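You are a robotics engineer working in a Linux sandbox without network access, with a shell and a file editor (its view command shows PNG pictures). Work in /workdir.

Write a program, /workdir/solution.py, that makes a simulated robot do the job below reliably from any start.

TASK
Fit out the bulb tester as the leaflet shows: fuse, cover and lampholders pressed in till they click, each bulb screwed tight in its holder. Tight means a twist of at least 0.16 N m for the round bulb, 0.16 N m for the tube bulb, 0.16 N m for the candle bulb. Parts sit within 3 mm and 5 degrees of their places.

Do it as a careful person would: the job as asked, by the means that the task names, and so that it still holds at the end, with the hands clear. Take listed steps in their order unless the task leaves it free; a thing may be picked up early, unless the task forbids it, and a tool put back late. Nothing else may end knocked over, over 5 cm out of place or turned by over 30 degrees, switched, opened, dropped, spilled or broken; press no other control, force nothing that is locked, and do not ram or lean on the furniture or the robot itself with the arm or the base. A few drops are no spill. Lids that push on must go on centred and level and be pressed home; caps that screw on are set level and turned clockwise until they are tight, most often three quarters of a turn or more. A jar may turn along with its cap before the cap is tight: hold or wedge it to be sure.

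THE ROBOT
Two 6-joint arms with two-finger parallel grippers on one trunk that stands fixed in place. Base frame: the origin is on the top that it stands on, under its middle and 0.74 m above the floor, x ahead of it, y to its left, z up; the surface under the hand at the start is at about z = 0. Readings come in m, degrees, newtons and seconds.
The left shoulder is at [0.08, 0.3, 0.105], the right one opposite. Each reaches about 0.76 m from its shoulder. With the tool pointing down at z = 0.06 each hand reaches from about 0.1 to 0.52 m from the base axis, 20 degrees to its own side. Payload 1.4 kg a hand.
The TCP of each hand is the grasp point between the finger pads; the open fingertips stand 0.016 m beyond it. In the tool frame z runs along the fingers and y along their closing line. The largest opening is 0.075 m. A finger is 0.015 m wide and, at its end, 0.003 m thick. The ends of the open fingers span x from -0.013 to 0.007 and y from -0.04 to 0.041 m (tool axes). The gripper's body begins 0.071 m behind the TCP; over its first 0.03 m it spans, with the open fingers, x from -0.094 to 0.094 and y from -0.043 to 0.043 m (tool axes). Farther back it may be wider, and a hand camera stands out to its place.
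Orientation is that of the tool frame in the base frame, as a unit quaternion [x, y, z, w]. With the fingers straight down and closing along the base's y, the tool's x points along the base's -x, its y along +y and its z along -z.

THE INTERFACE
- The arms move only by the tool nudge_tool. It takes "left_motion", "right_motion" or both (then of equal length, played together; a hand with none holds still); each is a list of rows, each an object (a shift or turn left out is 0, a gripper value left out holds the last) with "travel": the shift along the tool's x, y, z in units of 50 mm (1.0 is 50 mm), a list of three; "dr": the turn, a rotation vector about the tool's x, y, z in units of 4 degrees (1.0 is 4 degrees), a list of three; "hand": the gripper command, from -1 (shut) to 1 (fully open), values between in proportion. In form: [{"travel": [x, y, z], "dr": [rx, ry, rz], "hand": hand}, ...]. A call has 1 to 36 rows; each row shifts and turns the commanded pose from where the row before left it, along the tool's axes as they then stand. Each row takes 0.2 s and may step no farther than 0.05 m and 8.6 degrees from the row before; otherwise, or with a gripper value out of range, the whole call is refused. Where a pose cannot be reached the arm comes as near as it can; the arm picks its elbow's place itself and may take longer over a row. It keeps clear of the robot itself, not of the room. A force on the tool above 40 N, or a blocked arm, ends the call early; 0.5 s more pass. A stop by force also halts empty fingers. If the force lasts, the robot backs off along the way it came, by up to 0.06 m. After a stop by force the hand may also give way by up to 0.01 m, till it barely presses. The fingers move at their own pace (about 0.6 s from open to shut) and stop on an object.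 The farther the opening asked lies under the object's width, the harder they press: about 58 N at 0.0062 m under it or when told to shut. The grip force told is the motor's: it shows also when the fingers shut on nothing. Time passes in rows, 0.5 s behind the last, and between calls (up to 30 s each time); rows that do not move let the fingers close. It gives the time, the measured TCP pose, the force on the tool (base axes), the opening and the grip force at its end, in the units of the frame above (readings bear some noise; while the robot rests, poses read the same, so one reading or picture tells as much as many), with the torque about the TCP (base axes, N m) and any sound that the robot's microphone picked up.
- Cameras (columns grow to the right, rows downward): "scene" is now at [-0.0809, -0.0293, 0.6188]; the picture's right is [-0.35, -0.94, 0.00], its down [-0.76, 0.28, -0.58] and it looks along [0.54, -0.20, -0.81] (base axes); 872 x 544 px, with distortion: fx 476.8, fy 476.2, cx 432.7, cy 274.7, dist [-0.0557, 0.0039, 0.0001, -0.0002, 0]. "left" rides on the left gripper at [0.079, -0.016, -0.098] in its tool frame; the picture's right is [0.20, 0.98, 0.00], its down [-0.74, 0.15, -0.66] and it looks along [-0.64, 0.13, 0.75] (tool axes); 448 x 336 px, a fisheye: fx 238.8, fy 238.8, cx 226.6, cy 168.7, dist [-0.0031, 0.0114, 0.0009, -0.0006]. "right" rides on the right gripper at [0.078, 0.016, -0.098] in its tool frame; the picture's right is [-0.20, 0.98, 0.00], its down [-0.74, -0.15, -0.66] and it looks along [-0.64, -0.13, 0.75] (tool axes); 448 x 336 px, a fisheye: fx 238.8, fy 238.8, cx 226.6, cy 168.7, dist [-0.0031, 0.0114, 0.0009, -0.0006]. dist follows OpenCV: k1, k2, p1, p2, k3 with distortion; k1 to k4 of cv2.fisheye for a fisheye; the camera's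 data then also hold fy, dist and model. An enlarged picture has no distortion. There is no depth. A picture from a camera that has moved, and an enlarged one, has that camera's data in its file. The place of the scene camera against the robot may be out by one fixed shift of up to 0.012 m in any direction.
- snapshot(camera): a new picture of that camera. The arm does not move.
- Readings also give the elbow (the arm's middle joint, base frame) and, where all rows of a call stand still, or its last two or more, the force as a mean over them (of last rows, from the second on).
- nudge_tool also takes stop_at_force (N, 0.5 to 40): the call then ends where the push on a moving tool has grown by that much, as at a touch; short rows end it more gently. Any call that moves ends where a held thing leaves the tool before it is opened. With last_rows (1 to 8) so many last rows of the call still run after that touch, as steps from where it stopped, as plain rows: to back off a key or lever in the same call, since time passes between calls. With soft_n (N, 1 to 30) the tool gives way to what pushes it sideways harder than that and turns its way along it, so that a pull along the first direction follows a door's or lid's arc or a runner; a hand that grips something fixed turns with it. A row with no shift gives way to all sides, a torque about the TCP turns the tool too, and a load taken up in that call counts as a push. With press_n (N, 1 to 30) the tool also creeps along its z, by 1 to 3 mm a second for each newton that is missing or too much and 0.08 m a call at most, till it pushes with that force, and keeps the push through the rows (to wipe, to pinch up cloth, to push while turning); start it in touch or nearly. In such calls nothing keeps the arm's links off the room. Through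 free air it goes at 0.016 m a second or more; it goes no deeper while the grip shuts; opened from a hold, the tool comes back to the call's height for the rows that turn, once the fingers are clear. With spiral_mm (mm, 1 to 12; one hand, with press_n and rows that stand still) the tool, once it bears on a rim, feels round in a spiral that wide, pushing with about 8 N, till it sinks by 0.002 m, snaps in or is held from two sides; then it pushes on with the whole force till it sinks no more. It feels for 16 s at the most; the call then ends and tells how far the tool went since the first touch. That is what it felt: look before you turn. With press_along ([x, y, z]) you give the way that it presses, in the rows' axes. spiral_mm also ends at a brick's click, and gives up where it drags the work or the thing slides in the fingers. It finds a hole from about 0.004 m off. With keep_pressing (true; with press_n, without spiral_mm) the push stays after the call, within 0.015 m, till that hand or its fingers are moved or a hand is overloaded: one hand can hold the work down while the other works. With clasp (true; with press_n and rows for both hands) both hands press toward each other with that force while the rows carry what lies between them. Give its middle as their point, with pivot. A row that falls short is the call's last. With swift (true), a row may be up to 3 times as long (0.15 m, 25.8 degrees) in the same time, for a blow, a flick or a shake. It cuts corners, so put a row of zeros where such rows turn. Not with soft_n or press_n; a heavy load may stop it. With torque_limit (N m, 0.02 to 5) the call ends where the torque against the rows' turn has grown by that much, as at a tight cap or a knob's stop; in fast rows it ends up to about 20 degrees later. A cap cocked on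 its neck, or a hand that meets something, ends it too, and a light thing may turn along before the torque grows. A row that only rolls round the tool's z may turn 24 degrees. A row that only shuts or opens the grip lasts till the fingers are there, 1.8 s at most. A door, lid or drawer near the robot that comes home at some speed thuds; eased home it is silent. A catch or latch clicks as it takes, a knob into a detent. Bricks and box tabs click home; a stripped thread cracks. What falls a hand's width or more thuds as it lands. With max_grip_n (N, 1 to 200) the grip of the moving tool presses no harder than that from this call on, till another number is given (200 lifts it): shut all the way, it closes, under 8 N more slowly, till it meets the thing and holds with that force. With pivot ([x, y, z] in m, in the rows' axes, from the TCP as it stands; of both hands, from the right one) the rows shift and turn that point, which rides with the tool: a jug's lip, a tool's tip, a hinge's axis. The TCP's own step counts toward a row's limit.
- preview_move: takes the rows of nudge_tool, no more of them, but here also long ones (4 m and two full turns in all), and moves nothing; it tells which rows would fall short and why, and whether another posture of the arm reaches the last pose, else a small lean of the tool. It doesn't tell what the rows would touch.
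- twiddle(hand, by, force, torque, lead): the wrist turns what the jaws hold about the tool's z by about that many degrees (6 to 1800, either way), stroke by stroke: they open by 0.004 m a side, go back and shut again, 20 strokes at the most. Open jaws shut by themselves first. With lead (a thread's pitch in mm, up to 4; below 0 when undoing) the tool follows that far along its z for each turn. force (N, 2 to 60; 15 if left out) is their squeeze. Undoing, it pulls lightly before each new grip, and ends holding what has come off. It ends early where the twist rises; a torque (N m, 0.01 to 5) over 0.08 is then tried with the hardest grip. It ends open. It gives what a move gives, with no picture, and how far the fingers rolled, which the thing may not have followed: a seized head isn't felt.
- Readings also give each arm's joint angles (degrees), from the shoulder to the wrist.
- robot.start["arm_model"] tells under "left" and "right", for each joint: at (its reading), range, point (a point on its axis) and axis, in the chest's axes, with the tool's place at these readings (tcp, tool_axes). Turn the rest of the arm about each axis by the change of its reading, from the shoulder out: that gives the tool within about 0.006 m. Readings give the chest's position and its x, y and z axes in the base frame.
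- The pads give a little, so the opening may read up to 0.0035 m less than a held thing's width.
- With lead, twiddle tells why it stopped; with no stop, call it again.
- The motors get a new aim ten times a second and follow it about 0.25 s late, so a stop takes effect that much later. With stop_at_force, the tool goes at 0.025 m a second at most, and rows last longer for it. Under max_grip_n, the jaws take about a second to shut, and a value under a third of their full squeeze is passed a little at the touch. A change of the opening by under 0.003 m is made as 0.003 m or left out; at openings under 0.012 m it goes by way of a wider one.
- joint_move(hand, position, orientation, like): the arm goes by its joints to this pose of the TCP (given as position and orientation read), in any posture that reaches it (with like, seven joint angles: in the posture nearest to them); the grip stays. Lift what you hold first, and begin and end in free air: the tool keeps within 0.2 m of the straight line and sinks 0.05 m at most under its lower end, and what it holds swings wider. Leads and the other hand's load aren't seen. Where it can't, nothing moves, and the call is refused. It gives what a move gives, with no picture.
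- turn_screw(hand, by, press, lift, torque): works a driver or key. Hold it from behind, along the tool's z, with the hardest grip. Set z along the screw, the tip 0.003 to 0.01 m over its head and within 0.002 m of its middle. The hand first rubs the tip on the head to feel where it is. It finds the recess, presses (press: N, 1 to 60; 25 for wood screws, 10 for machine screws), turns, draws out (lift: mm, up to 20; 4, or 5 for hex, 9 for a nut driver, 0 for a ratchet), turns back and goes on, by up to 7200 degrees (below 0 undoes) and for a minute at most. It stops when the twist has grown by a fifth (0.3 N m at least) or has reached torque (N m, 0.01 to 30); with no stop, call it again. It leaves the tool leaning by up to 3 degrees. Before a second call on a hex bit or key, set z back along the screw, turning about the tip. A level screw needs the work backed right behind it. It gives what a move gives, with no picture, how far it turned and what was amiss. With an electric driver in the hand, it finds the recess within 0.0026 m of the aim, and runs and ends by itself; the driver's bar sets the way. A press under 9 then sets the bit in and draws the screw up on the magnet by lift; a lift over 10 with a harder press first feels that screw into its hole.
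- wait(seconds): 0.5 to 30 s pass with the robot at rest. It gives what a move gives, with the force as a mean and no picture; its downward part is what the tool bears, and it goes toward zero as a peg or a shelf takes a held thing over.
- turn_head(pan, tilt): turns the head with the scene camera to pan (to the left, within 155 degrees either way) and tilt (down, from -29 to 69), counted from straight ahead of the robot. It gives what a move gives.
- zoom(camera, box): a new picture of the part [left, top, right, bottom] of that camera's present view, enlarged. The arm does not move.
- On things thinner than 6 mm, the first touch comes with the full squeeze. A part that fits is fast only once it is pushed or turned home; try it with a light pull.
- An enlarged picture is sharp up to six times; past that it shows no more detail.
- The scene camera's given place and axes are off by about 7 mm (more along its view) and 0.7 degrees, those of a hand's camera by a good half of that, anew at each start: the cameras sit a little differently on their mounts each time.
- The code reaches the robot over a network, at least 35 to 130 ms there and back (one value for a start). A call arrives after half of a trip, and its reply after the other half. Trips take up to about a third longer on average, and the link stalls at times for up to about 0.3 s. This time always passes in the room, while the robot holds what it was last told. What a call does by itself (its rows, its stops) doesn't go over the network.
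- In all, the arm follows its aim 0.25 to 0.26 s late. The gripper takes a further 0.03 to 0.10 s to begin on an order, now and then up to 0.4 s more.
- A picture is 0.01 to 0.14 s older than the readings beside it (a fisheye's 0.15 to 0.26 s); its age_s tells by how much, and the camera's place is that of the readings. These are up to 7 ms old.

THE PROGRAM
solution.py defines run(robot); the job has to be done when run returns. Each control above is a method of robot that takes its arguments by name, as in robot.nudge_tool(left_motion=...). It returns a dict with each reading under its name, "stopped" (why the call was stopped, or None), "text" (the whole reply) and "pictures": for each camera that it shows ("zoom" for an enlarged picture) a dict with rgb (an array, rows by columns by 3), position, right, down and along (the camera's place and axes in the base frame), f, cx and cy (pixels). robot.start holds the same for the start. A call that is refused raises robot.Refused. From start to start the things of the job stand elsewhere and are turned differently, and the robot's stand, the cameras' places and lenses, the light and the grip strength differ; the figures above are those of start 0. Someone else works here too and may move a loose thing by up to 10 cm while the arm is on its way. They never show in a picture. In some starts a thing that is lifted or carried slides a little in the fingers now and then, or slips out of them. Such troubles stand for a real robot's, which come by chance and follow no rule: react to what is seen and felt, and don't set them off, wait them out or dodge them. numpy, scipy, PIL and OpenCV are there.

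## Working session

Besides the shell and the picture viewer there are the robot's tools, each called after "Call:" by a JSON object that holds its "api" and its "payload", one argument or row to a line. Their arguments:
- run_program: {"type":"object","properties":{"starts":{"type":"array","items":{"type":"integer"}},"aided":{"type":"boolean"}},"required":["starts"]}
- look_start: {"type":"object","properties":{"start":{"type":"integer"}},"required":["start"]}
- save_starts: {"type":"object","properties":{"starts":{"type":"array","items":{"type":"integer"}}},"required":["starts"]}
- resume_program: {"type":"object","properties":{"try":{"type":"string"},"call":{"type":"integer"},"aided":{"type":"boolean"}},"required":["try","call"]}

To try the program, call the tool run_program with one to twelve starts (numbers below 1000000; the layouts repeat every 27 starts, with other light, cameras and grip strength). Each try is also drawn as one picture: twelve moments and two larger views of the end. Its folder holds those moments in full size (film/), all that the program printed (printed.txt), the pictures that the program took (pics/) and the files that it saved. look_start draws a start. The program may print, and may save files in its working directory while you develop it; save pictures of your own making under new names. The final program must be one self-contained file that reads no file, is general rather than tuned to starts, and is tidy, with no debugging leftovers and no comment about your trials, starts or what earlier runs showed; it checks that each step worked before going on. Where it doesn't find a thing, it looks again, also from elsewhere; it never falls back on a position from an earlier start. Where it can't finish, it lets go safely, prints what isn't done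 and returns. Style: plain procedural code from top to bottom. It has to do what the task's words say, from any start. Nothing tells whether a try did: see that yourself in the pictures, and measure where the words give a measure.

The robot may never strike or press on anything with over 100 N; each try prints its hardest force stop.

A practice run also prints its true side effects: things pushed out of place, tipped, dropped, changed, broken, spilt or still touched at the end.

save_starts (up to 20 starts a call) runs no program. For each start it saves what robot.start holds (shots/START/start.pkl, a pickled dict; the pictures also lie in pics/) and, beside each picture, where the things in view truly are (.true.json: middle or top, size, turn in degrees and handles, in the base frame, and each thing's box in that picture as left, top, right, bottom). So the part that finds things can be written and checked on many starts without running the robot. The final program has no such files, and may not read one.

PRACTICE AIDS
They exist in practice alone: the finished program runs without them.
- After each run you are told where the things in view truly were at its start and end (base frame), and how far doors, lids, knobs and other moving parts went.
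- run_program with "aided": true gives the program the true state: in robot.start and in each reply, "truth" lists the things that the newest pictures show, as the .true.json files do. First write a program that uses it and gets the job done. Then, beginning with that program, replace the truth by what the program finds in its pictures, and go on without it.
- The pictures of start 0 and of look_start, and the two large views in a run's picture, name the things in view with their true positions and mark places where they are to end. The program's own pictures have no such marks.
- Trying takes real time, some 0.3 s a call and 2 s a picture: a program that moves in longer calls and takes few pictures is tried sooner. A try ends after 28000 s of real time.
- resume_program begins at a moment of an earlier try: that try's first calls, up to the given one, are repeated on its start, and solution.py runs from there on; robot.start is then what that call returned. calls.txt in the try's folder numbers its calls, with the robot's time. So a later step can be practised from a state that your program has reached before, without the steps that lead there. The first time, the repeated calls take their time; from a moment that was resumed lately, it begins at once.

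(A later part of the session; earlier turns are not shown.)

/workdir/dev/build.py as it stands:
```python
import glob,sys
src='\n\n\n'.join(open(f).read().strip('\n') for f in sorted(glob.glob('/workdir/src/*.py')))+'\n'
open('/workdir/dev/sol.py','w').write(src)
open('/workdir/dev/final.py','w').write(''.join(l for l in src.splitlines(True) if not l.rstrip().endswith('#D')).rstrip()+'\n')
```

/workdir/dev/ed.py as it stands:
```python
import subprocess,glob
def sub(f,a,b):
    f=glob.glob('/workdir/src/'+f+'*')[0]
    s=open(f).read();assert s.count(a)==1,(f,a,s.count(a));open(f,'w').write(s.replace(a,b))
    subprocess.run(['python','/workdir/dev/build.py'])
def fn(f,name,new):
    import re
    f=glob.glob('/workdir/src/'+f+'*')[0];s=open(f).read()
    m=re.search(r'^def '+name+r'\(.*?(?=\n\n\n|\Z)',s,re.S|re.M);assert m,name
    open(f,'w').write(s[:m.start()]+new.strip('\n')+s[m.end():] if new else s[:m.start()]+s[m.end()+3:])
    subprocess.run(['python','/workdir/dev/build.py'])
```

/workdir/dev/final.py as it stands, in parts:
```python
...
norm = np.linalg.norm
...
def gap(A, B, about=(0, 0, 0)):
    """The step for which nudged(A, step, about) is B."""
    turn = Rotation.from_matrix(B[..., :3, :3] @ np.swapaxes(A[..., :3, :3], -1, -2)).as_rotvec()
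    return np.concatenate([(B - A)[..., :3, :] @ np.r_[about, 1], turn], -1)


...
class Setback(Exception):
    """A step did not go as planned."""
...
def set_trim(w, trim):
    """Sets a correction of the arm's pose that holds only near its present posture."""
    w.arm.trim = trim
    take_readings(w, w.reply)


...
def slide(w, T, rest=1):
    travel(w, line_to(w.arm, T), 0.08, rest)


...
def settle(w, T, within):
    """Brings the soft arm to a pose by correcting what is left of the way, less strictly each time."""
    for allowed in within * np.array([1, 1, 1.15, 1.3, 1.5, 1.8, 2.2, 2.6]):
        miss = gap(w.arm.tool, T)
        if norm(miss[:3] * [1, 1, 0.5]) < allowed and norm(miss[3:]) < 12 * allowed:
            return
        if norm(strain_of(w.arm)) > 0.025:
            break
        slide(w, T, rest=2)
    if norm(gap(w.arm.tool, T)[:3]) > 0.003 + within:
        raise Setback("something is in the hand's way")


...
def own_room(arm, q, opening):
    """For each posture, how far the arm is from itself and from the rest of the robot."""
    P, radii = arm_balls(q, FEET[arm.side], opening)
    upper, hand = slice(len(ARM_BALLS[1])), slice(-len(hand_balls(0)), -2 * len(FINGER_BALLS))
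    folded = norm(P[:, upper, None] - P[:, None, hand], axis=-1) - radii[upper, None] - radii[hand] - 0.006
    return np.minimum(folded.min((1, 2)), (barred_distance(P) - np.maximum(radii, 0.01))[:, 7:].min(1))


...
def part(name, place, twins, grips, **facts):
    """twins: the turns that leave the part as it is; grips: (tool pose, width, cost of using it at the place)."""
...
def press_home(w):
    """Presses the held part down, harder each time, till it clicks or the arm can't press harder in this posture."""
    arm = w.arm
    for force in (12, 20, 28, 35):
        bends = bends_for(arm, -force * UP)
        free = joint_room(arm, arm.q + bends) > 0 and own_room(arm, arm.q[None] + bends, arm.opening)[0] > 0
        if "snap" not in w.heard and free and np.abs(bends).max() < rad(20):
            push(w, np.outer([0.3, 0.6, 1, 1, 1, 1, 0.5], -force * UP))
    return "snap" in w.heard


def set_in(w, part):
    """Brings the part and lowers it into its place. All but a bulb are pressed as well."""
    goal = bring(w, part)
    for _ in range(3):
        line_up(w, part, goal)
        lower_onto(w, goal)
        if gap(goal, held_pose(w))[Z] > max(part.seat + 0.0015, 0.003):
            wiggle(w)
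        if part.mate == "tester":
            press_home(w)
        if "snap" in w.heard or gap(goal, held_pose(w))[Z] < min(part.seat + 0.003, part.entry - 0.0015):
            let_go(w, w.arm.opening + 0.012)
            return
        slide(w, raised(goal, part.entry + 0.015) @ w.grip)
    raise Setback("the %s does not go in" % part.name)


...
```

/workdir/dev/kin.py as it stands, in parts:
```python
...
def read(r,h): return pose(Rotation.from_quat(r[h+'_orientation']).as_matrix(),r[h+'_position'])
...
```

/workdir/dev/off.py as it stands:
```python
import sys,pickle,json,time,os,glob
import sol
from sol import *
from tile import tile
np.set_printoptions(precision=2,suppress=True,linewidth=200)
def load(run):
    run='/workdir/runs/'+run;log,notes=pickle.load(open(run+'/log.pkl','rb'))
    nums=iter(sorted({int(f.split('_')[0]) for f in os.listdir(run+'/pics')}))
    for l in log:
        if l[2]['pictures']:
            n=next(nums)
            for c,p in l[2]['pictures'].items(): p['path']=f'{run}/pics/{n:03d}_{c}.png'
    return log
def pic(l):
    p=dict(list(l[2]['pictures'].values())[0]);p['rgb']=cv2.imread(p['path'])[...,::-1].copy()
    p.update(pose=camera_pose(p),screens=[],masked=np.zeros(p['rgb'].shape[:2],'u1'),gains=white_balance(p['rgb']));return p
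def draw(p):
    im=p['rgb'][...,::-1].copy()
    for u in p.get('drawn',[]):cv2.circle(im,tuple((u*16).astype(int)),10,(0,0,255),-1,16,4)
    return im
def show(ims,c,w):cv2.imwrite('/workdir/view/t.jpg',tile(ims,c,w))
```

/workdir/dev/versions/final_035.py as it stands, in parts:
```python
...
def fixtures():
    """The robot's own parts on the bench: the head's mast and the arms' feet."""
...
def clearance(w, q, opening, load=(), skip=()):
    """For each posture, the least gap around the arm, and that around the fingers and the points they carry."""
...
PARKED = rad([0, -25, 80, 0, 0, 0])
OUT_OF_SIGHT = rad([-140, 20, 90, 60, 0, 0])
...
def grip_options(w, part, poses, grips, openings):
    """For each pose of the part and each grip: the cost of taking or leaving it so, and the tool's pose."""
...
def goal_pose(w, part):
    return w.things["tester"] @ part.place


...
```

```bash
cd /workdir; cat src/e_looking.py; cat dev/rp.py dev/full.py
```

```text
# ---------------------------------------------------------------- looking

PARKED = rad([0, -25, 80, 0, 0, 0])
OUT_OF_SIGHT = rad([-140, 20, 90, 60, 0, 0])
SEARCH_ORDER = ["fuse cover", "tube bulb", "bulb block", "candle bulb", "fuse cradle", "brown lampholder",
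                "black lampholder", "round bulb", "white lampholder", "cartridge fuse"]
HEAD_VIEWS = [(-25, 56), (-55, 56), (15, 56)]
FURNITURE = ["tester", "leaflet", "bulb block", "fuse cradle"]


def look(w, camera, points=None):
    """A picture from the "scene" or the "hand" camera, enlarged around the points if any are given."""
    arm = w.arm
    source = "scene" if camera == "scene" else arm.side
    mount = true_mount(arm, arm.errors)
    if points is None:
        picture = w.views[source] = w.robot.snapshot(camera=source)["pictures"][source]
    else:
        whole = w.views[source]
        uv = pixels(dict(whole, pose=w.head_fix @ camera_pose(whole) if camera == "scene" else arm.tool @ mount),
                    points)
        size = np.array(whole["rgb"].shape[1::-1])
        border = np.array([0, 0] if camera == "scene" else [60, 10])
        low, high = np.clip([uv.min(0), uv.max(0)], border, size - border)
        half = np.maximum((high - low) / 2, 38)
        middle = np.clip((low + high) / 2, half, size - half)
        picture = w.robot.zoom(camera=source, box=np.r_[middle - half, middle + half].astype(int).tolist())
        picture = picture["pictures"]["zoom"]
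    picture = dict(picture, gains=w.gains[source], screens=surroundings(w))
    if camera == "scene":
        picture.update(pose=w.head_fix @ camera_pose(picture), tool=arm.tool)
        balls = [arm_balls(a.q, a.foot, a.opening) for a in (arm, w.idle)]
        middles, radii = (np.concatenate(part) for part in zip(*balls))
        picture["masked"] = ball_mask(picture, middles[radii > 0.01], radii[radii > 0.01] + 0.008)
    else:
        tool = true_tool(arm, arm.errors, camera_pose(picture) @ inv(arm.told_mount))
        picture.update(pose=tool @ mount, tool=tool, lens=arm.errors[LENS], masked=0)
    picture["masked"] = picture["masked"] | finger_mask(picture, picture["tool"], arm.opening)
    if w.held:
        picture["screens"].append((MODELS[w.held], picture["tool"] @ inv(w.grip)))
    return picture


def around(name, T, margin):
    """Points that enclose a thing with a margin."""
    P = carry(T, MODELS[name]["skin"][:60])
    return P + margin * unit(P - P.mean(0))


def overview(w, pan, tilt):
    """A picture from the head, whose place is corrected by where the tester appears in it."""
    w.head = pan, tilt
    take_readings(w, w.robot.turn_head(pan=pan, tilt=tilt))
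    picture = look(w, "scene")
    guesses = [w.things["tester"]] if "tester" in w.things else [T for _, T in candidates(picture, "tester", keep=8)]
    fit = best_fit(picture, "tester", 2 * guesses, spread(10, 15, 0.7, 3))
    if fit["share"] > 0.6 and fit["count"] > 150:
        close = look(w, "scene", around("tester", fit["pose"], 0.01))
        fit = best_fit(close, "tester", [fit["pose"]], spread(2, 3, 0.7, 0.7))
    note("overview", pan, fit["share"], fit["count"])  #D
    if fit["share"] > 0.72 and fit["count"] > 150:
        T = fit["pose"]
        level = shift(T[:3, 3] * [1, 1, 0]) @ spin(Z, np.arctan2(T[Y, X], T[X, X])) @ MODELS["tester"]["rests"][0]
        w.head_fix = w.things.setdefault("tester", level) @ inv(T) @ w.head_fix
        picture.update(pose=w.head_fix @ camera_pose(picture), screens=surroundings(w))
    return picture


def find_leaflet(w, picture):
    guesses = [T for match, T in candidates(picture, "leaflet", keep=6) if match > 0.1]
    fit = best_fit(picture, "leaflet", 2 * guesses, spread(15, 6, 1, 5))
    if fit["share"] > 0.7 and fit["count"] > 30:
        w.things["leaflet"] = fit["pose"]


def at_rest(name, T):
    """Whether this is one of the ways in which the thing lies on the bare bench."""
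    return any(abs(T[Z, 3] - rest[Z, 3]) < 0.003 and abs(abs(T[Z, Z]) - abs(rest[Z, Z])) < 0.05
               for rest in MODELS[name]["rests"])


def overlaps(w, name, T):
    """Whether the thing in this pose would reach into another."""
    return room_at(w, carry(T, MODELS[name]["spots"]), 0, [name, "leaflet"] + w.done).min() < -0.006


def resting_fit(picture, name, T, doubt):
    middle = MODELS[name]["middle"]
    guesses = [pose for match, pose in candidates(picture, name, carry(T, middle), doubt, keep=2)[:8] if match > 0.2]
    fit = best_fit(picture, name, [T] + guesses, spread(2, 0.4, 0.4, 6))
    turned = nudged(fit["pose"], np.outer(rad([0, -30, -15, 15, 30, 45]), [0, 0, 0, 0, 0, 1]), middle)
    return best_fit(picture, name, turned, spread(0.7, 0.4, 0.4, 5))


def ranged_fit(w, picture, name, fit):
    """Where a resting thing looks too large or too small to the hand camera, corrects the height of the hand."""
    T = fit["pose"]
    steps = np.outer(mm([-18, -12, -6, 6, 12, 18]), unit(picture["pose"][:3, 3] - carry(T, MODELS[name]["middle"])))
    other = best_fit(picture, name, shift(steps) @ T, spread(2, 2, 0.5, 3))
    lift = T[Z, 3] - other["pose"][Z, 3]
    if other["share"] < max(0.85, fit["share"] + 0.1) or abs(lift) > 0.009:
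        return fit
    note("RANGED", name, lift * 1000, fit["share"], other["share"])  #D
    set_trim(w, raised(w.arm.trim, lift))
    picture["pose"] = raised(picture["pose"], lift)
    return dict(other, pose=raised(other["pose"], lift))


def grounded(picture, model, poses, floor):
    """The poses shifted along the line of sight till the thing's lowest point is at the height floor."""
    rays = picture["pose"][:3, 3] - carry(poses, model["middle"][None])[..., 0, :]
    lift = floor - carry(poses, model["skin"])[..., Z].min(-1)
    return shift(rays * (lift / np.maximum(rays[..., Z], 0.4 * norm(rays, axis=-1)))[..., None]) @ poses


def free_fit(w, picture, name, T):
    """Fits a thing that appears about where T does but leans at any angle, on the bench or on top of furniture."""
    model, fits = MODELS[name], []
    for floor in floors_under(w, picture, model, T):
        poses = shift(carry(T, model["middle"]) + rng.normal(size=(3000, 3)) * model["reach"] / 4)
        poses[:, :3, :3] = Rotation.random(len(poses), rng).as_matrix()
        poses = grounded(picture, model, poses @ shift(-model["middle"]), floor)
        found = colour_search(picture, without_known(picture, model), model, poses, spread(2, 1, 8, 8), 8)
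        tipped = nudged(T, rng.normal(size=(10, 6)) * spread(2, 0, 20, 6), model["middle"])
        guesses = grounded(picture, model, np.array([T, *tipped] + [pose for _, pose in found]), floor)
        for turns_tried in (rad(np.arange(-30, 60, 15)), np.zeros(2)):
            pose = best_fit(picture, name, guesses, spread(2, 1, 6, 6))["pose"]
            guesses = grounded(picture, model, pose @ spin(Z, turns_tried), floor)
        fits.append(best_fit(picture, name, guesses, spread(1.5, 0.5, 3, 3)))
    return max(fits, key=lambda fit: fit["share"] + fit["match"] / 2)


def floors_under(w, picture, model, T):
    """The heights of the tops on which a thing that appears at T may lie."""
    floors = [0]
    for name in ("tester", "bulb block", "fuse cradle"):
        if name in w.things:
            top = w.things[name][Z, 3] + MODELS[name]["boxes"][0][:, Z].sum()
            below = np.r_[carry(grounded(picture, model, T, top), model["middle"])[:2], top]
            if distance(MODELS[name], carry(inv(w.things[name]), below)) < 0.009:
                floors.append(top)
    return floors


def inspect(w, camera, name, T, any_pose=True):
    """Takes a close look for a thing near T. Gives its pose, or None if it isn't there."""
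    picture = look(w, camera, around(name, T, 0.022))
    fit = best_fit(picture, name, [T] * 3, spread(2, 2, 3, 3))
    if at_rest(name, T):
        fit = resting_fit(picture, name, T, 0.012)
        if camera == "hand" and fit["share"] < 0.85:
            fit = ranged_fit(w, picture, name, fit)
    elif fit["share"] < 0.85:
        fit = max(fit, resting_fit(picture, name, T, 0.012), key=lambda fit: fit["share"])
    if any_pose and fit["share"] < 0.85:
        free = free_fit(w, picture, name, fit["pose"] if fit["share"] > 0.4 else T)
        note("FREE FIT", fit["share"], fit["count"], free["share"], free["count"], carry(free["pose"], MODELS[name]["middle"]) * 1000, free["pose"][2, 2])  #D
        if free["share"] > max(0.8, fit["share"] + 0.08) and free["count"] > max(60, fit["count"]):
            fit = free
    match = max(fit["match"], colour_match(picture, colour_maps(picture), MODELS[name], fit["pose"][None])[0])
    note("inspect", camera, name, fit["match"], match, fit["share"], fit["count"], fit["crosswise"], overlaps(w, name, fit["pose"]))  #D
    proofs = [(fit["match"] > 0.42, 0.55, 30), (match > 0.6, 0.75, 100), (match > 0.15, 0.82, 50)]
    there = any(coloured and fit["share"] > share and fit["count"] > count for coloured, share, count in proofs)
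    return fit["pose"] if there and not overlaps(w, name, fit["pose"]) else None


def find_in(w, picture, camera, name):
    """Looks closely at the likeliest places of a thing in a picture, and notes it if it is there."""
    picture["screens"] = surroundings(w)
    tried = []
    for match, T in candidates(picture, name, keep=9 // len(MODELS[name]["rests"])):
        middle = carry(T, MODELS[name]["middle"])
        fresh = all(norm(middle - other) > 0.02 for other in tried)
        if match > 0.2 and fresh and len(tried) < 6 and not overlaps(w, name, T):
            tried.append(middle)
            pose = inspect(w, camera, name, T, any_pose=name not in FURNITURE)
            if pose is not None:
                w.things[name] = pose
                return


def survey(w):
    """Looks round with the head for all that is not yet known."""
    for view in HEAD_VIEWS:
        missing = [name for name in SEARCH_ORDER if name not in w.things]
        if missing:
            picture = overview(w, *view)
            if "tester" not in w.things:
                raise Setback("can't find the tester")
            if view == HEAD_VIEWS[0]:
                find_leaflet(w, picture)
                places = rng.uniform([0, -0.8, 0], [0.7, 0.3, 0], (3000, 3))
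                blue = cv2.erode(bluish(picture["rgb"]).astype(np.uint8), np.ones((15, 15)), borderValue=0)
                w.bench = places[pick_pixels(blue, pixels(picture, places)) > 0]
            for name in missing:
                find_in(w, picture, "scene", name)
    if w.head != HEAD_VIEWS[0]:
        overview(w, *HEAD_VIEWS[0])


def check_things(w):
    """Looks for the loose things that the head camera should see but doesn't. Tells whether one has moved."""
    picture, moved = look(w, "scene"), False
    for name in [name for name in SEARCH_ORDER if name in w.things and name not in w.done]:
        model, T = MODELS[name], w.things[name]
        uv = pixels(picture, around(name, T, 0.01))
        hidden = pick_pixels(np.pad(picture["masked"][1:-1, 1:-1], 1, constant_values=1), uv).mean() > 0.1
        if at_rest(name, T) and not hidden and colour_match(picture, colour_maps(picture), model, T[None])[0] < 0.3:
            pose = inspect(w, "scene", name, T, any_pose=False)
            if pose is None or norm(gap(T, pose, model["middle"])[:3]) > 0.008:
                note("MOVED", name)  #D
                del w.things[name]
                find_in(w, picture, "scene", name)
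                moved = True
    return moved


def search_by_hand(w, name):
    """Looks with the hand camera where the head can't: behind the things that stand on the bench, then all over."""
    eye = camera_pose(w.views["scene"])[:3, 3]
    places = rng.uniform([0, -0.8, 0.005], [0.7, 0.3, 0.005], (6000, 3))
    places = places[(room_at(w, places, 0.002) > 0) & (norm(places - w.arm.foot[:3, 3], axis=1) < 0.72)]
    worth = 1.0 + 15 * np.any([screened(model, T, places, eye) for model, T in surroundings(w)], axis=0)
    worth *= np.exp(-norm(places - w.things["tester"][:3, 3], axis=1) / 0.15)
    options = viewpoints(w, places, 0.2, 0.3)[:150]
    in_view = []
    for camera in tool_pose(options, w.arm.foot) @ w.arm.told_mount:
        x, y, z = carry(inv(camera), places).T
        seen = (np.abs(x) < 0.6 * z) & (np.abs(y + 0.2 * z) < 0.35 * z) & (z < 0.4)
        for model, T in surroundings(w):
            seen[seen] = ~screened(model, T, places[seen], camera[:3, 3])
        in_view.append(seen)
    for _ in range(8):
        if name not in w.things:
            best = (in_view @ worth).argmax()
            worth[in_view[best]] /= 5
            go(w, options[best], rest=4)
            find_in(w, look(w, "hand"), "hand", name)


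def first_look(w):
    """Finds the two large things before an arm moves, then parks the left arm."""
    for pan, tilt in ((-12, 50), (20, 50), (-45, 50)):
        find_leaflet(w, overview(w, pan, tilt))
        if "leaflet" in w.things:
            break
    change_arms(w)
    go(w, PARKED)
    change_arms(w)


# ---------------------------------------------------------------- gauging the arm and its camera

def note_sighting(arm, picture, fit, read, looseness):
    """Keeps a fit of the tester (with the tool's pose as read) or of the fingers (without) as a measurement."""
    doubt = inv(fit["firmness"] + np.eye(9))
    weights = np.linalg.cholesky(inv(doubt / 2 + np.diag(np.r_[looseness, 0, 0, 0] ** 2))).T
    arm.sightings.append(SimpleNamespace(eye=picture["pose"], pose=fit["pose"], read=read, weights=weights,
                                         best=doubt @ fit["pull"] + np.r_[np.zeros(6), picture["lens"]]))


def solve_errors(w):
    """Finds the errors of the joints, the foot and the hand camera that explain all sightings."""
    arm = w.arm
    eye, pose, weights, best = (np.array([getattr(s, key) for s in arm.sightings])
                                for key in ("eye", "pose", "weights", "best"))
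    tester = np.array([s.read is not None for s in arm.sightings])
    reads = np.array([s.read for s in arm.sightings if s.read is not None])

    def misses(errors):
        steps = gap(pose, eye @ inv(true_mount(arm, errors)))
        if tester.any():
            seen = inv(true_tool(arm, errors, reads) @ true_mount(arm, errors)) @ w.things["tester"]
            steps[tester] = gap(pose[tester], eye[tester] @ seen, MODELS["tester"]["middle"])
        return np.c_[steps, np.tile(errors[LENS], (len(steps), 1))] - best

    def weighted(x):
        return np.r_[(weights @ misses(x * LIKELY_ERRORS)[..., None]).ravel(), x]

    arm.errors = least_squares(weighted, arm.errors / LIKELY_ERRORS, loss="soft_l1", f_scale=2).x * LIKELY_ERRORS
    arm.misses = (misses(arm.errors) + best)[:, :6]  #D
    take_readings(w, w.reply)


def gauge_fingers(w):
    """Finds where the hand camera sits from the outline of the fingers."""
    arm, views = w.arm, []
    for opening in (0.048, 0.075):
        set_jaws(w, opening)
        picture = look(w, "hand", carry(arm.tool, np.vstack(jaw_model(arm.opening + 0.02)["lines"]) + [0, 0, 0.01]))
        picture.update(pose=true_mount(arm, arm.errors), masked=0 * picture["masked"], screens=[])
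        picture["rgb"] = np.minimum(picture["rgb"], 90)
        views.append((picture, jaw_model(arm.opening)))
    freedom = spread(4, 4, 0.7, 0.7)
    fits = [edge_fit(views, edge_search(views, edge_search(views, np.eye(4), freedom), freedom / 3), 3 * freedom)
            for _ in range(4)]
    fit = max(fits, key=lambda fit: fit["share"])
    for p, m in views: edge_terms(p, m, fit["pose"], 1); shown(p, "fingers %.2f" % fit["share"])  #D
    note("fingers", np.array([f["share"] for f in fits]), gap(np.eye(4), fit["pose"]) * 1000)  #D
    if fit["share"] > 0.7:
        note_sighting(arm, views[0][0], fit, None, spread(0.4, 0.4, 0.4, 0.4))
        solve_errors(w)


def viewpoints(w, targets, near, far, count=3000):
    """Free postures in which the hand camera looks at one of the targets from between near and far."""
    slant = rng.uniform(0, rad(55), count)
    eyes = (shift(rng.choice(targets, count)) @ spin(Z, rng.uniform(-np.pi, np.pi, count)) @ spin(Y, np.pi - slant)
            @ spin(Z, rng.uniform(-np.pi, np.pi, count)) @ shift(np.outer(rng.uniform(near, far, count), -UP)))
    q = posture_for(eyes @ spin(X, rad(-10)) @ inv(true_mount(w.arm, w.arm.errors)), w.arm.foot)
    q = q[joint_room(w.arm, q) > rad(4)]
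    return q[clearance(w, q, 0.075).min(1) > 0.9 * ROOM]


def sight_tester(w):
    """Measures the tester with the hand camera and refines the arm's errors by it."""
    tester, model = w.things["tester"], MODELS["tester"]
    picture = look(w, "hand", around("tester", tester, 0.02))
    guesses = [tester]
    if len(w.arm.sightings) < 6:
        doubt = spread(15, 15, 3, 3)
        poses = nudged(tester, rng.normal(size=(1500, 6)) * doubt * 1.5, model["middle"])
        guesses += [T for _, T in colour_search(picture, colour_maps(picture), model, poses, doubt, 4)]
    T = best_fit(picture, "tester", guesses, spread(4, 4, 1.5, 1.5))["pose"]
    halves = [model["skin"][side * model["skin"][:, X] > 0] * 1.05 for side in (1, -1)]
    views = [(look(w, "hand", carry(T, half)), model) for half in halves]
    fit = edge_fit(views, edge_search(views, T, spread(1, 1, 0.5, 0.5)), spread(5, 5, 2, 2))
    note("tester", fit["share"], fit["count"], gap(tester, fit["pose"]) * 1000)  #D
    if fit["share"] > 0.65 and fit["count"] > 150:
        note_sighting(w.arm, picture, fit, camera_pose(picture) @ inv(w.arm.told_mount), spread(0.6, 0.6, 0.15, 0.15))
        solve_errors(w)


def gauge_arm(w):
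    """Looks at the tester from postures that differ as much as they can."""
    arm = w.arm
    options = viewpoints(w, carry(w.things["tester"], mm([[x, 0, 30] for x in range(-100, 101, 20)])), 0.18, 0.28)
    chosen = [options[norm(options[:, 4:], axis=1).argmin()]]
    for _ in range(11):
        chosen.append(options[cdist(options, chosen, w=[4, 2, 2, 1, 1.5, 0.4]).min(1).argmax()])
    for count in range(len(chosen)):
        go(w, chosen.pop(cdist([arm.q], chosen).argmin() if count else 0), rest=4)
        if sum(s.read is None for s in arm.sightings) < 2:
            gauge_fingers(w)
        sight_tester(w)
    note("errors", np.degrees(arm.errors[:12]), arm.errors[12:] * 1000, "\n", arm.misses * 1000)  #D
    if len(arm.sightings) < 7:
        raise Setback("the hand camera could not be gauged")


# replay helper: world at a given call of a logged run, with a fake robot that returns logged pictures
from off import *
class Fake:
    def __init__(s,log):s.log=log;s.call=0
    def zoom(s,**k):
        r=s.log[s.call][2];c,p=list(r['pictures'].items())[0]
        return dict(pictures={c:dict(p,rgb=cv2.imread(p['path'])[...,::-1].copy())})
    snapshot=zoom
_logs={}
def world(run,call):
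    log=_logs.get(run) or _logs.setdefault(run,load(run))
    n=max(int(f.split('_')[-1][:-4]) for f in glob.glob(f'/workdir/runs/{run}/state_*.pkl') if int(f.split('_')[-1][:-4])<=call)
    w=SimpleNamespace(**pickle.load(open(f'/workdir/runs/{run}/state_{n}.pkl','rb')),robot=Fake(log),fixtures=fixtures());w.robot.call=call
    take_readings(w,[l[2] for l in log[:call+1] if 'right_position' in l[2]][-1]);return w
ims=[]
def shown(p,label):
    im=draw(p);cv2.putText(im,label,(4,im.shape[0]-8),0,0.6,(0,255,255),1);ims.append(im)
sol.shown=shown;sol.note=lambda *a:print(*[f'{x:.3g}' if isinstance(x,(float,np.floating)) else x for x in a])
import sys; sys.path.insert(0,'/workdir/dev')
from run import wrap
import sol
run=wrap(sol.run)
```

```bash
cd /workdir/dev; cat > /tmp/e1.py <<'EOF'
import sys; sys.path.insert(0,'/workdir/dev')
from ed import *
sub('g',"own_room(arm, arm.q[None] + bends, arm.opening)[0] > 0","own_room(arm, arm.read[None] + bends, arm.opening)[0] > 0")
sub('d',"""        slide(w, T, rest=2)
    if norm(gap(w.arm.tool, T)[:3]) > 0.003 + within:""","""        slide(w, T, rest=2)
        if "leant on" in w.reply["text"]:
            raise Setback("something is in the arm's way")
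    if norm(gap(w.arm.tool, T)[:3]) > 0.003 + within:""")
sub('g',"""        set_in(w, part)
    opening = part.widths[0] + 0.016""","""        set_in(w, part)
        set_trim(w, np.eye(4))
    opening = part.widths[0] + 0.016""")
EOF
python /tmp/e1.py; diff versions/final_035.py final.py; grep -n "leant" -r /workdir/runs/035_start130/notes.txt | head; ls /workdir/runs/035_start130 /workdir/runs/035_start127; grep -n "barred_distance" -A14 /workdir/src/a_geometry.py
```

```text
799a800,801
>         if "leant on" in w.reply["text"]:
>             raise Setback("something is in the arm's way")
841,842c843,844
<     """For each posture, how far the robot's own control is from stopping the arm short of the robot."""
<     P, radii = arm_balls(q - arm.errors[OFFSETS], FEET[arm.side], opening)
---
>     """For each posture, how far the arm is from itself and from the rest of the robot."""
>     P, radii = arm_balls(q, FEET[arm.side], opening)
849c851,854
<     """For each posture, the least gap around the arm, and that around the fingers and the points they carry."""
---
>     """For each posture, the least gap around the arm, and that around the fingers and the points they carry.
> 
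>     The arm has to clear the robot both as its control reads it and, by a margin, as it truly stands.
>     """
850a856,859
>     body = radii >= 0.01
>     body[:7] = False
>     truly = (barred_distance(carry(FEET[w.arm.side] @ inv(w.arm.foot), P[:, body])) - radii[body]).min(1) - 0.008
>     as_read = own_room(w.arm, q - w.arm.errors[OFFSETS], opening)
855c864
<     return np.c_[np.minimum(room[:, radii >= 0.01].min(1), 2 * own_room(w.arm, q, opening)),
---
>     return np.c_[np.minimum(room[:, radii >= 0.01].min(1), 2 * np.minimum(truly, as_read)),
1645c1654
<         free = joint_room(arm, arm.q + bends) > 0 and own_room(arm, arm.q[None] + bends, arm.opening)[0] > 0
---
>         free = joint_room(arm, arm.q + bends) > 0 and own_room(arm, arm.read[None] + bends, arm.opening)[0] > 0
1758a1768
>         set_trim(w, np.eye(4))
186:[169 290s r552]   nudge {} F [2.3 1.  1.5] M [0.09 0.   0.05] open 46.5 0 ["right hand out of reach, approached as far as the arm can: row 1 (row 1: the arm would meet the robot's body; short by 0.003 m and 1.0 degrees)", 'the right forearm leant on something, up to 10 N']
190:[172 293s r554]   nudge {} F [ 1.8 -0.1  1.1] M [0.13 0.05 0.02] open 46.5 0.1 ["right hand out of reach, approached as far as the arm can: row 1 (row 1: the arm would meet the robot's body; short by 0.003 m and 0.0 degrees)", 'the right forearm leant on something, up to 7 N']
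192:[173 293s r555]   nudge {} F [2.2 0.6 0.1] M [ 0.12  0.   -0.01] open 46.5 0.1 ["right hand out of reach, approached as far as the arm can: row 1 (row 1: the arm would meet the robot's body; short by 0.003 m and 0.0 degrees)", 'the right forearm leant on something, up to 7 N']
194:[174 294s r556]   nudge {} F [ 1.5 -0.3  0.8] M [ 0.14  0.01 -0.01] open 46.5 0 ["right hand out of reach, approached as far as the arm can: row 2 (row 2: the arm would meet the robot's body; short by 0.008 m and 0.0 degrees)", 'the right forearm leant on something, up to 7 N']
196:[175 295s r556]   nudge {} F [ 1.7 -0.7  0.5] M [0.12 0.01 0.  ] open 46.5 0.1 ["right hand out of reach, approached as far as the arm can: row 2 (row 2: the arm would meet the robot's body; short by 0.008 m and 0.0 degrees)", 'the right forearm leant on something, up to 7 N']
198:[176 296s r557]   nudge {} F [2.8 0.5 1.2] M [ 0.11 -0.01  0.02] open 46.5 0 ["right hand out of reach, approached as far as the arm can: row 2 (row 2: the arm would meet the robot's body; short by 0.008 m and 0.0 degrees)", 'the right forearm leant on something, up to 7 N']
200:[177 297s r558]   nudge {} F [1.6 0.5 1.1] M [ 0.13  0.02 -0.01] open 46.5 0 ["right hand out of reach, approached as far as the arm can: row 2 (row 2: the arm would meet the robot's body; short by 0.008 m and 0.0 degrees)", 'the right forearm leant on something, up to 7 N']
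202:[178 298s r558]   nudge {} F [ 2.7 -0.2  1. ] M [ 0.14  0.02 -0.01] open 46.5 0 ["right hand out of reach, approached as far as the arm can: row 1 (row 1: the arm would meet the robot's body; short by 0.003 m and 0.0 degrees)", 'the right forearm leant on something, up to 7 N']
204:[179 299s r559]   nudge {} F [2.3 0.  1.2] M [0.18 0.01 0.02] open 46.5 0.1 ["right hand out of reach, approached as far as the arm can: row 2 (row 2: the arm would meet the robot's body; short by 0.009 m and 0.0 degrees)", 'the right forearm leant on something, up to 7 N']
219:[192 318s r575]   nudge {} F [ 3.2 -1.   1.9] M [ 0.13 -0.04  0.02] open 45.5 0 ["right hand out of reach, approached as far as the arm can: row 1 (row 1: the arm would meet the robot's body; short by 0.004 m and 1.0 degrees)", 'the right forearm leant on something, up to 10 N']
/workdir/runs/035_start127:
calls.txt
film
film.png
fit
log.pkl
notes.txt
pics
printed.txt
solution.py
state_0.pkl
state_136.pkl
state_169.pkl
state_198.pkl
state_231.pkl
state_258.pkl
state_326.pkl
state_422.pkl
state_78.pkl

/workdir/runs/035_start130:
calls.txt
film
film.png
fit
log.pkl
notes.txt
pics
printed.txt
solution.py
state_0.pkl
state_135.pkl
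state_142.pkl
state_182.pkl
state_201.pkl
state_224.pkl
state_284.pkl
state_315.pkl
state_345.pkl
state_423.pkl
state_496.pkl
state_572.pkl
state_75.pkl
236:def barred_distance(P):
237-    """Distance from the room around those parts that the robot's own control keeps the arm out of."""
238-    feet = dict(boxes=[box(76, 216, 0, 60, 53, y) for y in (-300, 300)], profile=mm([[0, 54], [56, 54]]))
239-    mast = norm(carry(spin(Y, rad(25)), P - [0.022, 0, 0])[..., :2], axis=-1) - 0.04
240-    return np.minimum(distance(feet, P), mast)
241-
242-
243-def edge_points(model, eye):
244-    """Points on a model's edges and outline as seen from eye, and the way each edge runs."""
245-    points, ways = [], []
246-    rounding = model.get("rounding", 0)
247-    lines = [(a, b, np.zeros(3)) for a, b in model.get("lines", [])]
248-    for middle, half in model.get("boxes", []) + model.get("pockets", []):
249-        for axis in (X, Y, Z):
250-            for signs in ((0, 1, 1), (0, 1, -1), (0, -1, 1), (0, -1, -1)):
```

```bash
cd /workdir/dev; grep -n "^.*DONE\|SETBACK\| plan " ../runs/035_start127/notes.txt ../runs/035_start128/notes.txt ../runs/035_start120/notes.txt ../runs/035_start130/notes.txt | cut -c1-220; ls ../runs/035_start128 ../runs/035_start120 | grep state
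```

```text
../runs/035_start127/notes.txt:83:[78 141s r414] plan cartridge fuse stop 16 cost 7.76 3.11 0.833 tilts [45.77 44.31] [-1. -1.]
../runs/035_start127/notes.txt:114:[105 184s r450] plan cartridge fuse stop 1 cost 2.32 0.761 1.56 tilts [ 0.61 15.  ] [ 1. -1.]
../runs/035_start127/notes.txt:153:[136 225s r493] DONE cartridge fuse
../runs/035_start127/notes.txt:155:[136 225s r493] plan fuse cover stop 1 cost 1.8 0.595 1.21 tilts [15.52 15.  ] [-1. -1.]
../runs/035_start127/notes.txt:200:[169 275s r557] DONE fuse cover
../runs/035_start127/notes.txt:202:[169 275s r557] plan white lampholder stop 1 cost 0.391 0.0998 0.292 tilts [0.22 0.  ] [-1. -1.]
../runs/035_start127/notes.txt:238:[198 318s r605] DONE white lampholder
../runs/035_start127/notes.txt:240:[198 318s r606] plan black lampholder stop 1 cost 1.18 0.184 1 tilts [39.92 40.  ] [-1. -1.]
../runs/035_start127/notes.txt:279:[231 367s r667] DONE black lampholder
../runs/035_start127/notes.txt:281:[231 367s r667] plan brown lampholder stop 1 cost 3.38 1.27 2.11 tilts [35.71 58.  ] [ 1. -1.]
../runs/035_start127/notes.txt:315:[258 413s r723] DONE brown lampholder
../runs/035_start127/notes.txt:317:[258 413s r723] plan round bulb stop 1 cost 0.647 0.0599 0.587 tilts [19.79 20.  ] [-1. -1.]
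../runs/035_start127/notes.txt:392:[326 563s r860] DONE round bulb
../runs/035_start127/notes.txt:395:[326 563s r863] plan tube bulb stop 12 cost 3.85 0.451 0.257 tilts [25.71 25.92] [-1. -1.]
../runs/035_start127/notes.txt:422:[351 610s r899] plan tube bulb stop 1 cost 1.64 0.359 1.28 tilts [19.5 70. ] [ 1. -1.]
../runs/035_start127/notes.txt:499:[422 772s r1063] DONE tube bulb
../runs/035_start127/notes.txt:502:[422 772s r1066] plan candle bulb stop 25 cost 4.96 2.01 0.172 tilts [29.42  2.33] [-1. -1.]
../runs/035_start127/notes.txt:529:[445 816s r1104] plan candle bulb stop 1 cost 1.28 0.218 1.06 tilts [23.05 60.  ] [ 1. -1.]
../runs/035_start127/notes.txt:614:[524 990s r1271] DONE candle bulb
../runs/035_start128/notes.txt:81:[86 145s r387] plan cartridge fuse stop 1 cost 3.64 2.04 1.6 tilts [5.64 6.  ] [-1. -1.]
../runs/035_start128/notes.txt:119:[117 190s r429] DONE cartridge fuse
../runs/035_start128/notes.txt:121:[117 190s r429] plan fuse cover stop 1 cost 0.902 0.574 0.328 tilts [0.27 0.  ] [ 1. -1.]
../runs/035_start128/notes.txt:168:[153 241s r479] DONE fuse cover
../runs/035_start128/notes.txt:170:[153 241s r480] plan white lampholder stop 1 cost 0.45 0.0918 0.358 tilts [0.25 0.  ] [ 1. -1.]
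../runs/035_start128/notes.txt:206:[181 283s r539] DONE white lampholder
../runs/035_start128/notes.txt:208:[181 283s r539] plan black lampholder stop 1 cost 0.588 0.277 0.311 tilts [0.33 0.  ] [-1. -1.]
../runs/035_start128/notes.txt:240:[208 325s r584] DONE black lampholder
../runs/035_start128/notes.txt:242:[208 325s r585] plan brown lampholder stop 9 cost 5.94 0.442 0.201 tilts [18.26 18.26] [-1. -1.]
../runs/035_start128/notes.txt:264:[227 359s r618] plan brown lampholder stop 5 cost 3.84 1.14 0.802 tilts [47.26 46.  ] [-1.  1.]
../runs/035_start128/notes.txt:286:[246 394s r652] plan brown lampholder stop 1 cost 0.401 0.0187 0.382 tilts [0. 0.] [-1. -1.]
../runs/035_start128/notes.txt:321:[274 444s r708] DONE brown lampholder
../runs/035_start128/notes.txt:323:[274 444s r709] plan round bulb stop 26 cost 3.59 0.875 0.1 tilts [29.24 26.  ] [-1. -1.]
../runs/035_start128/notes.txt:350:[297 481s r741] plan round bulb stop 1 cost 1.11 0.136 0.978 tilts [19. 60.] [ 1. -1.]
../runs/035_start128/notes.txt:356:[301 486s r749] plan round bulb stop 1 cost 1.12 0.141 0.978 tilts [18.59 60.  ] [ 1. -1.]
../runs/035_start128/notes.txt:428:[366 645s r891] DONE round bulb
../runs/035_start128/notes.txt:430:[366 645s r892] plan tube bulb stop 1 cost 1.79 0.673 1.12 tilts [19.43 70.  ] [ 1. -1.]
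../runs/035_start128/notes.txt:499:[430 802s r1044] DONE tube bulb
../runs/035_start128/notes.txt:501:[430 802s r1045] plan candle bulb stop 1 cost 1.21 0.19 1.02 tilts [22.04 60.  ] [ 1. -1.]
../runs/035_start128/notes.txt:580:[503 974s r1215] DONE candle bulb
../runs/035_start120/notes.txt:93:[96 166s r420] plan cartridge fuse stop 43 cost 7.06 2.38 0.52 tilts [41.72 26.8 ] [-1. -1.]
../runs/035_start120/notes.txt:128:[126 216s r458] plan cartridge fuse stop 1 cost 2.66 0.732 1.93 tilts [ 0.31 15.  ] [ 1. -1.]
../runs/035_start120/notes.txt:169:[159 264s r502] DONE cartridge fuse
../runs/035_start120/notes.txt:171:[159 264s r502] plan fuse cover stop 1 cost 2.32 0.479 1.84 tilts [30.16 30.  ] [1. 1.]
../runs/035_start120/notes.txt:209:[187 305s r552] DONE fuse cover
../runs/035_start120/notes.txt:211:[187 305s r553] plan white lampholder stop 1 cost 0.335 0.0705 0.265 tilts [0.29 0.  ] [-1. -1.]
../runs/035_start120/notes.txt:241:[212 343s r595] DONE white lampholder
../runs/035_start120/notes.txt:243:[212 343s r596] plan black lampholder stop 1 cost 0.342 0.0564 0.285 tilts [0.39 0.  ] [-1. -1.]
../runs/035_start120/notes.txt:281:[244 388s r640] DONE black lampholder
../runs/035_start120/notes.txt:283:[244 388s r643] plan brown lampholder stop 5 cost 5.28 0.946 0.38 tilts [17.86 17.86] [-1. -1.]
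../runs/035_start120/notes.txt:308:[265 426s r677] plan brown lampholder stop 1 cost 2.46 0.833 1.62 tilts [34.86 58.  ] [ 1. -1.]
../runs/035_start120/notes.txt:341:[291 478s r730] DONE brown lampholder
../runs/035_start120/notes.txt:343:[291 478s r730] plan round bulb stop 1 cost 2.92 0.403 2.51 tilts [ 0.68 80.  ] [1. 1.]
../runs/035_start120/notes.txt:416:[358 640s r878] DONE round bulb
../runs/035_start120/notes.txt:418:[358 640s r878] plan tube bulb stop 1 cost 1.98 0.375 1.6 tilts [ 9.49 80.  ] [ 1. -1.]
../runs/035_start120/notes.txt:493:[427 797s r1020] DONE tube bulb
../runs/035_start120/notes.txt:495:[427 797s r1021] plan candle bulb stop 17 cost 3.28 0.264 0.176 tilts [22.63 22.6 ] [-1. -1.]
../runs/035_start120/notes.txt:521:[449 836s r1054] plan candle bulb stop 1 cost 1.34 0.193 1.15 tilts [22.4 60. ] [ 1. -1.]
../runs/035_start120/notes.txt:603:[524 1004s r1213] DONE candle bulb
../runs/035_start130/notes.txt:75:[75 128s r369] plan cartridge fuse stop 12 cost 4.78 0.683 0.0993 tilts [29.32 29.32] [-1. -1.]
../runs/035_start130/notes.txt:107:[102 174s r410] plan cartridge fuse stop 21 cost 4.7 0.407 0.292 tilts [5.12 5.12] [-1. -1.]
../runs/035_start130/notes.txt:116:[108 178s r428] plan cartridge fuse stop 1 cost 3.77 1.99 1.78 tilts [5.77 6.  ] [-1. -1.]
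../runs/035_start130/notes.txt:151:[135 222s r467] DONE cartridge fuse
../runs/035_start130/notes.txt:153:[135 222s r467] plan fuse cover stop 1 cost 1.88 0.68 1.2 tilts [14.54 15.  ] [-1. -1.]
../runs/035_start130/notes.txt:158:[139 229s r476] SETBACK fit_part the fuse cover is not where it was
../runs/035_start130/notes.txt:176:[157 266s r534] plan fuse cover stop 31 cost 3.55 0.971 0.169 tilts [6.78 6.78] [1. 1.]
../runs/035_start130/notes.txt:206:[179 299s r559] SETBACK fit_part something is in the hand's way
../runs/035_start130/notes.txt:210:[182 304s r564] plan fuse cover stop 9 cost 5.58 2.92 0.211 tilts [4.98 4.69] [1. 1.]
../runs/035_start130/notes.txt:232:[198 324s r580] SETBACK fit_part something is in the hand's way
../runs/035_start130/notes.txt:236:[201 329s r585] plan fuse cover stop 35 cost 7.05 4.48 0.0937 tilts [4.23 4.24] [1. 1.]
../runs/035_start130/notes.txt:268:[221 350s r602] SETBACK fit_part something is in the hand's way
../runs/035_start130/notes.txt:272:[224 355s r606] plan fuse cover stop 25 cost 3.28 0.722 0.148 tilts [16.92 16.89] [-1. -1.]
../runs/035_start130/notes.txt:299:[248 392s r639] plan fuse cover stop 1 cost 0.907 0.13 0.778 tilts [14.9 15. ] [-1. -1.]
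../runs/035_start130/notes.txt:304:[253 397s r645] plan fuse cover stop 1 cost 0.953 0.175 0.778 tilts [15.61 15.  ] [-1. -1.]
../runs/035_start130/notes.txt:344:[284 445s r707] DONE fuse cover
../runs/035_start130/notes.txt:346:[284 445s r708] plan white lampholder stop 1 cost 0.799 0.173 0.626 tilts [14.93 15.  ] [1. 1.]
../runs/035_start130/notes.txt:385:[315 490s r759] DONE white lampholder
../runs/035_start130/notes.txt:387:[315 490s r759] plan black lampholder stop 1 cost 0.431 0.0973 0.334 tilts [0.27 0.  ] [-1. -1.]
../runs/035_start130/notes.txt:423:[345 533s r809] DONE black lampholder
../runs/035_start130/notes.txt:426:[345 533s r812] plan brown lampholder stop 25 cost 6.03 0.0735 0.219 tilts [2.34 2.29] [-1. -1.]
../runs/035_start130/notes.txt:455:[368 569s r845] plan brown lampholder stop 9 cost 4.24 1.46 0.779 tilts [47.44 46.  ] [-1.  1.]
../runs/035_start130/notes.txt:479:[390 608s r881] plan brown lampholder stop 1 cost 0.498 0.0235 0.475 tilts [0. 0.] [-1. -1.]
../runs/035_start130/notes.txt:484:[394 615s r889] plan brown lampholder stop 1 cost 0.508 0.033 0.475 tilts [0.35 0.  ] [-1. -1.]
../runs/035_start130/notes.txt:520:[423 658s r938] DONE brown lampholder
../runs/035_start130/notes.txt:522:[423 658s r938] plan round bulb stop 1 cost 1.32 0.33 0.991 tilts [18.81 60.  ] [ 1. -1.]
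../runs/035_start130/notes.txt:604:[496 823s r1094] DONE round bulb
../runs/035_start130/notes.txt:606:[496 823s r1094] plan tube bulb stop 1 cost 2.01 0.517 1.49 tilts [ 9. 80.] [ 1. -1.]
../runs/035_start130/notes.txt:687:[572 990s r1259] DONE tube bulb
../runs/035_start130/notes.txt:689:[572 990s r1260] plan candle bulb stop 12 cost 4.35 0.732 0.71 tilts [47.59 47.59] [-1. -1.]
../runs/035_start130/notes.txt:717:[595 1029s r1293] plan candle bulb stop 1 cost 1.41 0.348 1.06 tilts [22.59 60.  ] [ 1. -1.]
../runs/035_start130/notes.txt:722:[599 1038s r1301] plan candle bulb stop 1 cost 1.62 0.56 1.06 tilts [23.26 60.  ] [ 1. -1.]
../runs/035_start130/notes.txt:731:[606 1043s r1317] plan candle bulb stop 1 cost 1.62 0.562 1.06 tilts [23.35 60.  ] [ 1. -1.]
../runs/035_start130/notes.txt:819:[688 1222s r1483] DONE candle bulb
state_0.pkl
state_159.pkl
state_187.pkl
state_212.pkl
state_244.pkl
state_291.pkl
state_358.pkl
state_427.pkl
state_96.pkl
state_0.pkl
state_117.pkl
state_153.pkl
state_181.pkl
state_208.pkl
state_274.pkl
state_366.pkl
state_430.pkl
state_86.pkl
```

```bash
cd /workdir/dev; cat > t22.py <<'EOF'
from rp import *
import importlib.util,time
sp=importlib.util.spec_from_file_location('old','/workdir/dev/versions/final_035.py');old=importlib.util.module_from_spec(sp);sp.loader.exec_module(old)
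sol.note=lambda *a:None
runs=sorted(glob.glob('/workdir/runs/035_start*')+glob.glob('/workdir/runs/033_start*'))
for r in runs:
    ns=sorted(int(f.split('_')[-1][:-4]) for f in glob.glob(r+'/state_*.pkl'))
    for n in [ns[1]]+([182] if '130' in r else []):
        w=SimpleNamespace(**pickle.load(open(f'{r}/state_{n}.pkl','rb')),fixtures=fixtures());w.tried=[]
        out=[]
        for p,po in zip(sol.PARTS,old.PARTS):
            if p.name not in w.things: continue
            poses=np.array([w.things[p.name],sol.goal_pose(w,p)])
            a=sol.grip_options(w,p,poses,p.grips,p.widths+0.012)[0]
            b=old.grip_options(w,po,poses,po.grips,po.widths+0.012)[0]
            if abs(a[0].min()-b[0].min())>0.15 or abs(a[1].min()-b[1].min())>0.15 or abs(a.sum(0).min()-b.sum(0).min())>0.3:
                out.append(f"{p.name} at {w.things[p.name][:2,3].round(3)} take {b[0].min():.2f}->{a[0].min():.2f} goal {b[1].min():.2f}->{a[1].min():.2f} both {b.sum(0).min():.2f}->{a.sum(0).min():.2f}")
        print(r[-12:],n,'OOS',(sol.clearance(w,sol.OUT_OF_SIGHT[None],.075)*1000).round(),'PARK',(sol.clearance(w,sol.PARKED[None],.075)*1000).round(),out,flush=True)
EOF
OMP_NUM_THREADS=1 timeout 550 python t22.py
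```

```text
/033_start27 75 OOS [[50. 50.]] PARK [[50. 50.]] []
/033_start56 74 OOS [[50. 50.]] PARK [[50. 50.]] ['brown lampholder at [0.11 0.06] take 2.32->99.00 goal 0.01->0.01 both 99.01->99.01']
/033_start58 75 OOS [[50. 50.]] PARK [[50. 50.]] []
/033_start59 88 OOS [[50. 50.]] PARK [[50. 50.]] []
/033_start62 75 OOS [[50. 50.]] PARK [[50. 50.]] []
/033_start63 76 OOS [[50. 50.]] PARK [[50. 50.]] []
/033_start64 75 OOS [[50. 50.]] PARK [[50. 50.]] []
/033_start65 75 OOS [[50. 50.]] PARK [[50. 50.]] ['fuse cover at [ 0.15 -0.21] take 1.04->1.04 goal 0.22->0.22 both 1.58->2.04']
/033_start67 74 OOS [[50. 50.]] PARK [[50. 50.]] []
/033_start71 75 OOS [[50. 50.]] PARK [[50. 50.]] []
/033_start72 74 OOS [[50. 50.]] PARK [[50. 50.]] []
/033_start74 86 OOS [[50. 50.]] PARK [[50. 50.]] []
035_start109 74 OOS [[50. 50.]] PARK [[50. 50.]] []
035_start111 75 OOS [[50. 50.]] PARK [[50. 50.]] []
035_start113 94 OOS [[50. 50.]] PARK [[50. 50.]] []
035_start114 74 OOS [[50. 50.]] PARK [[50. 50.]] []
035_start117 74 OOS [[50. 50.]] PARK [[50. 50.]] []
035_start120 96 OOS [[50. 50.]] PARK [[50. 50.]] ['brown lampholder at [ 0.03 -0.14] take 0.95->2.83 goal 0.01->0.01 both 99.01->99.01']
035_start122 74 OOS [[50. 50.]] PARK [[50. 50.]] []
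035_start123 74 OOS [[50. 50.]] PARK [[50. 50.]] []
035_start127 78 OOS [[50. 50.]] PARK [[50. 50.]] ['fuse cover at [ 0.04 -0.08] take 0.39->0.54 goal 0.26->0.26 both 0.82->0.97']
035_start128 86 OOS [[50. 50.]] PARK [[50. 50.]] []
035_start130 75 OOS [[50. 50.]] PARK [[50. 50.]] []
035_start130 182 OOS [[50. 50.]] PARK [[50. 50.]] []
035_start134 90 OOS [[50. 50.]] PARK [[50. 50.]] []
```

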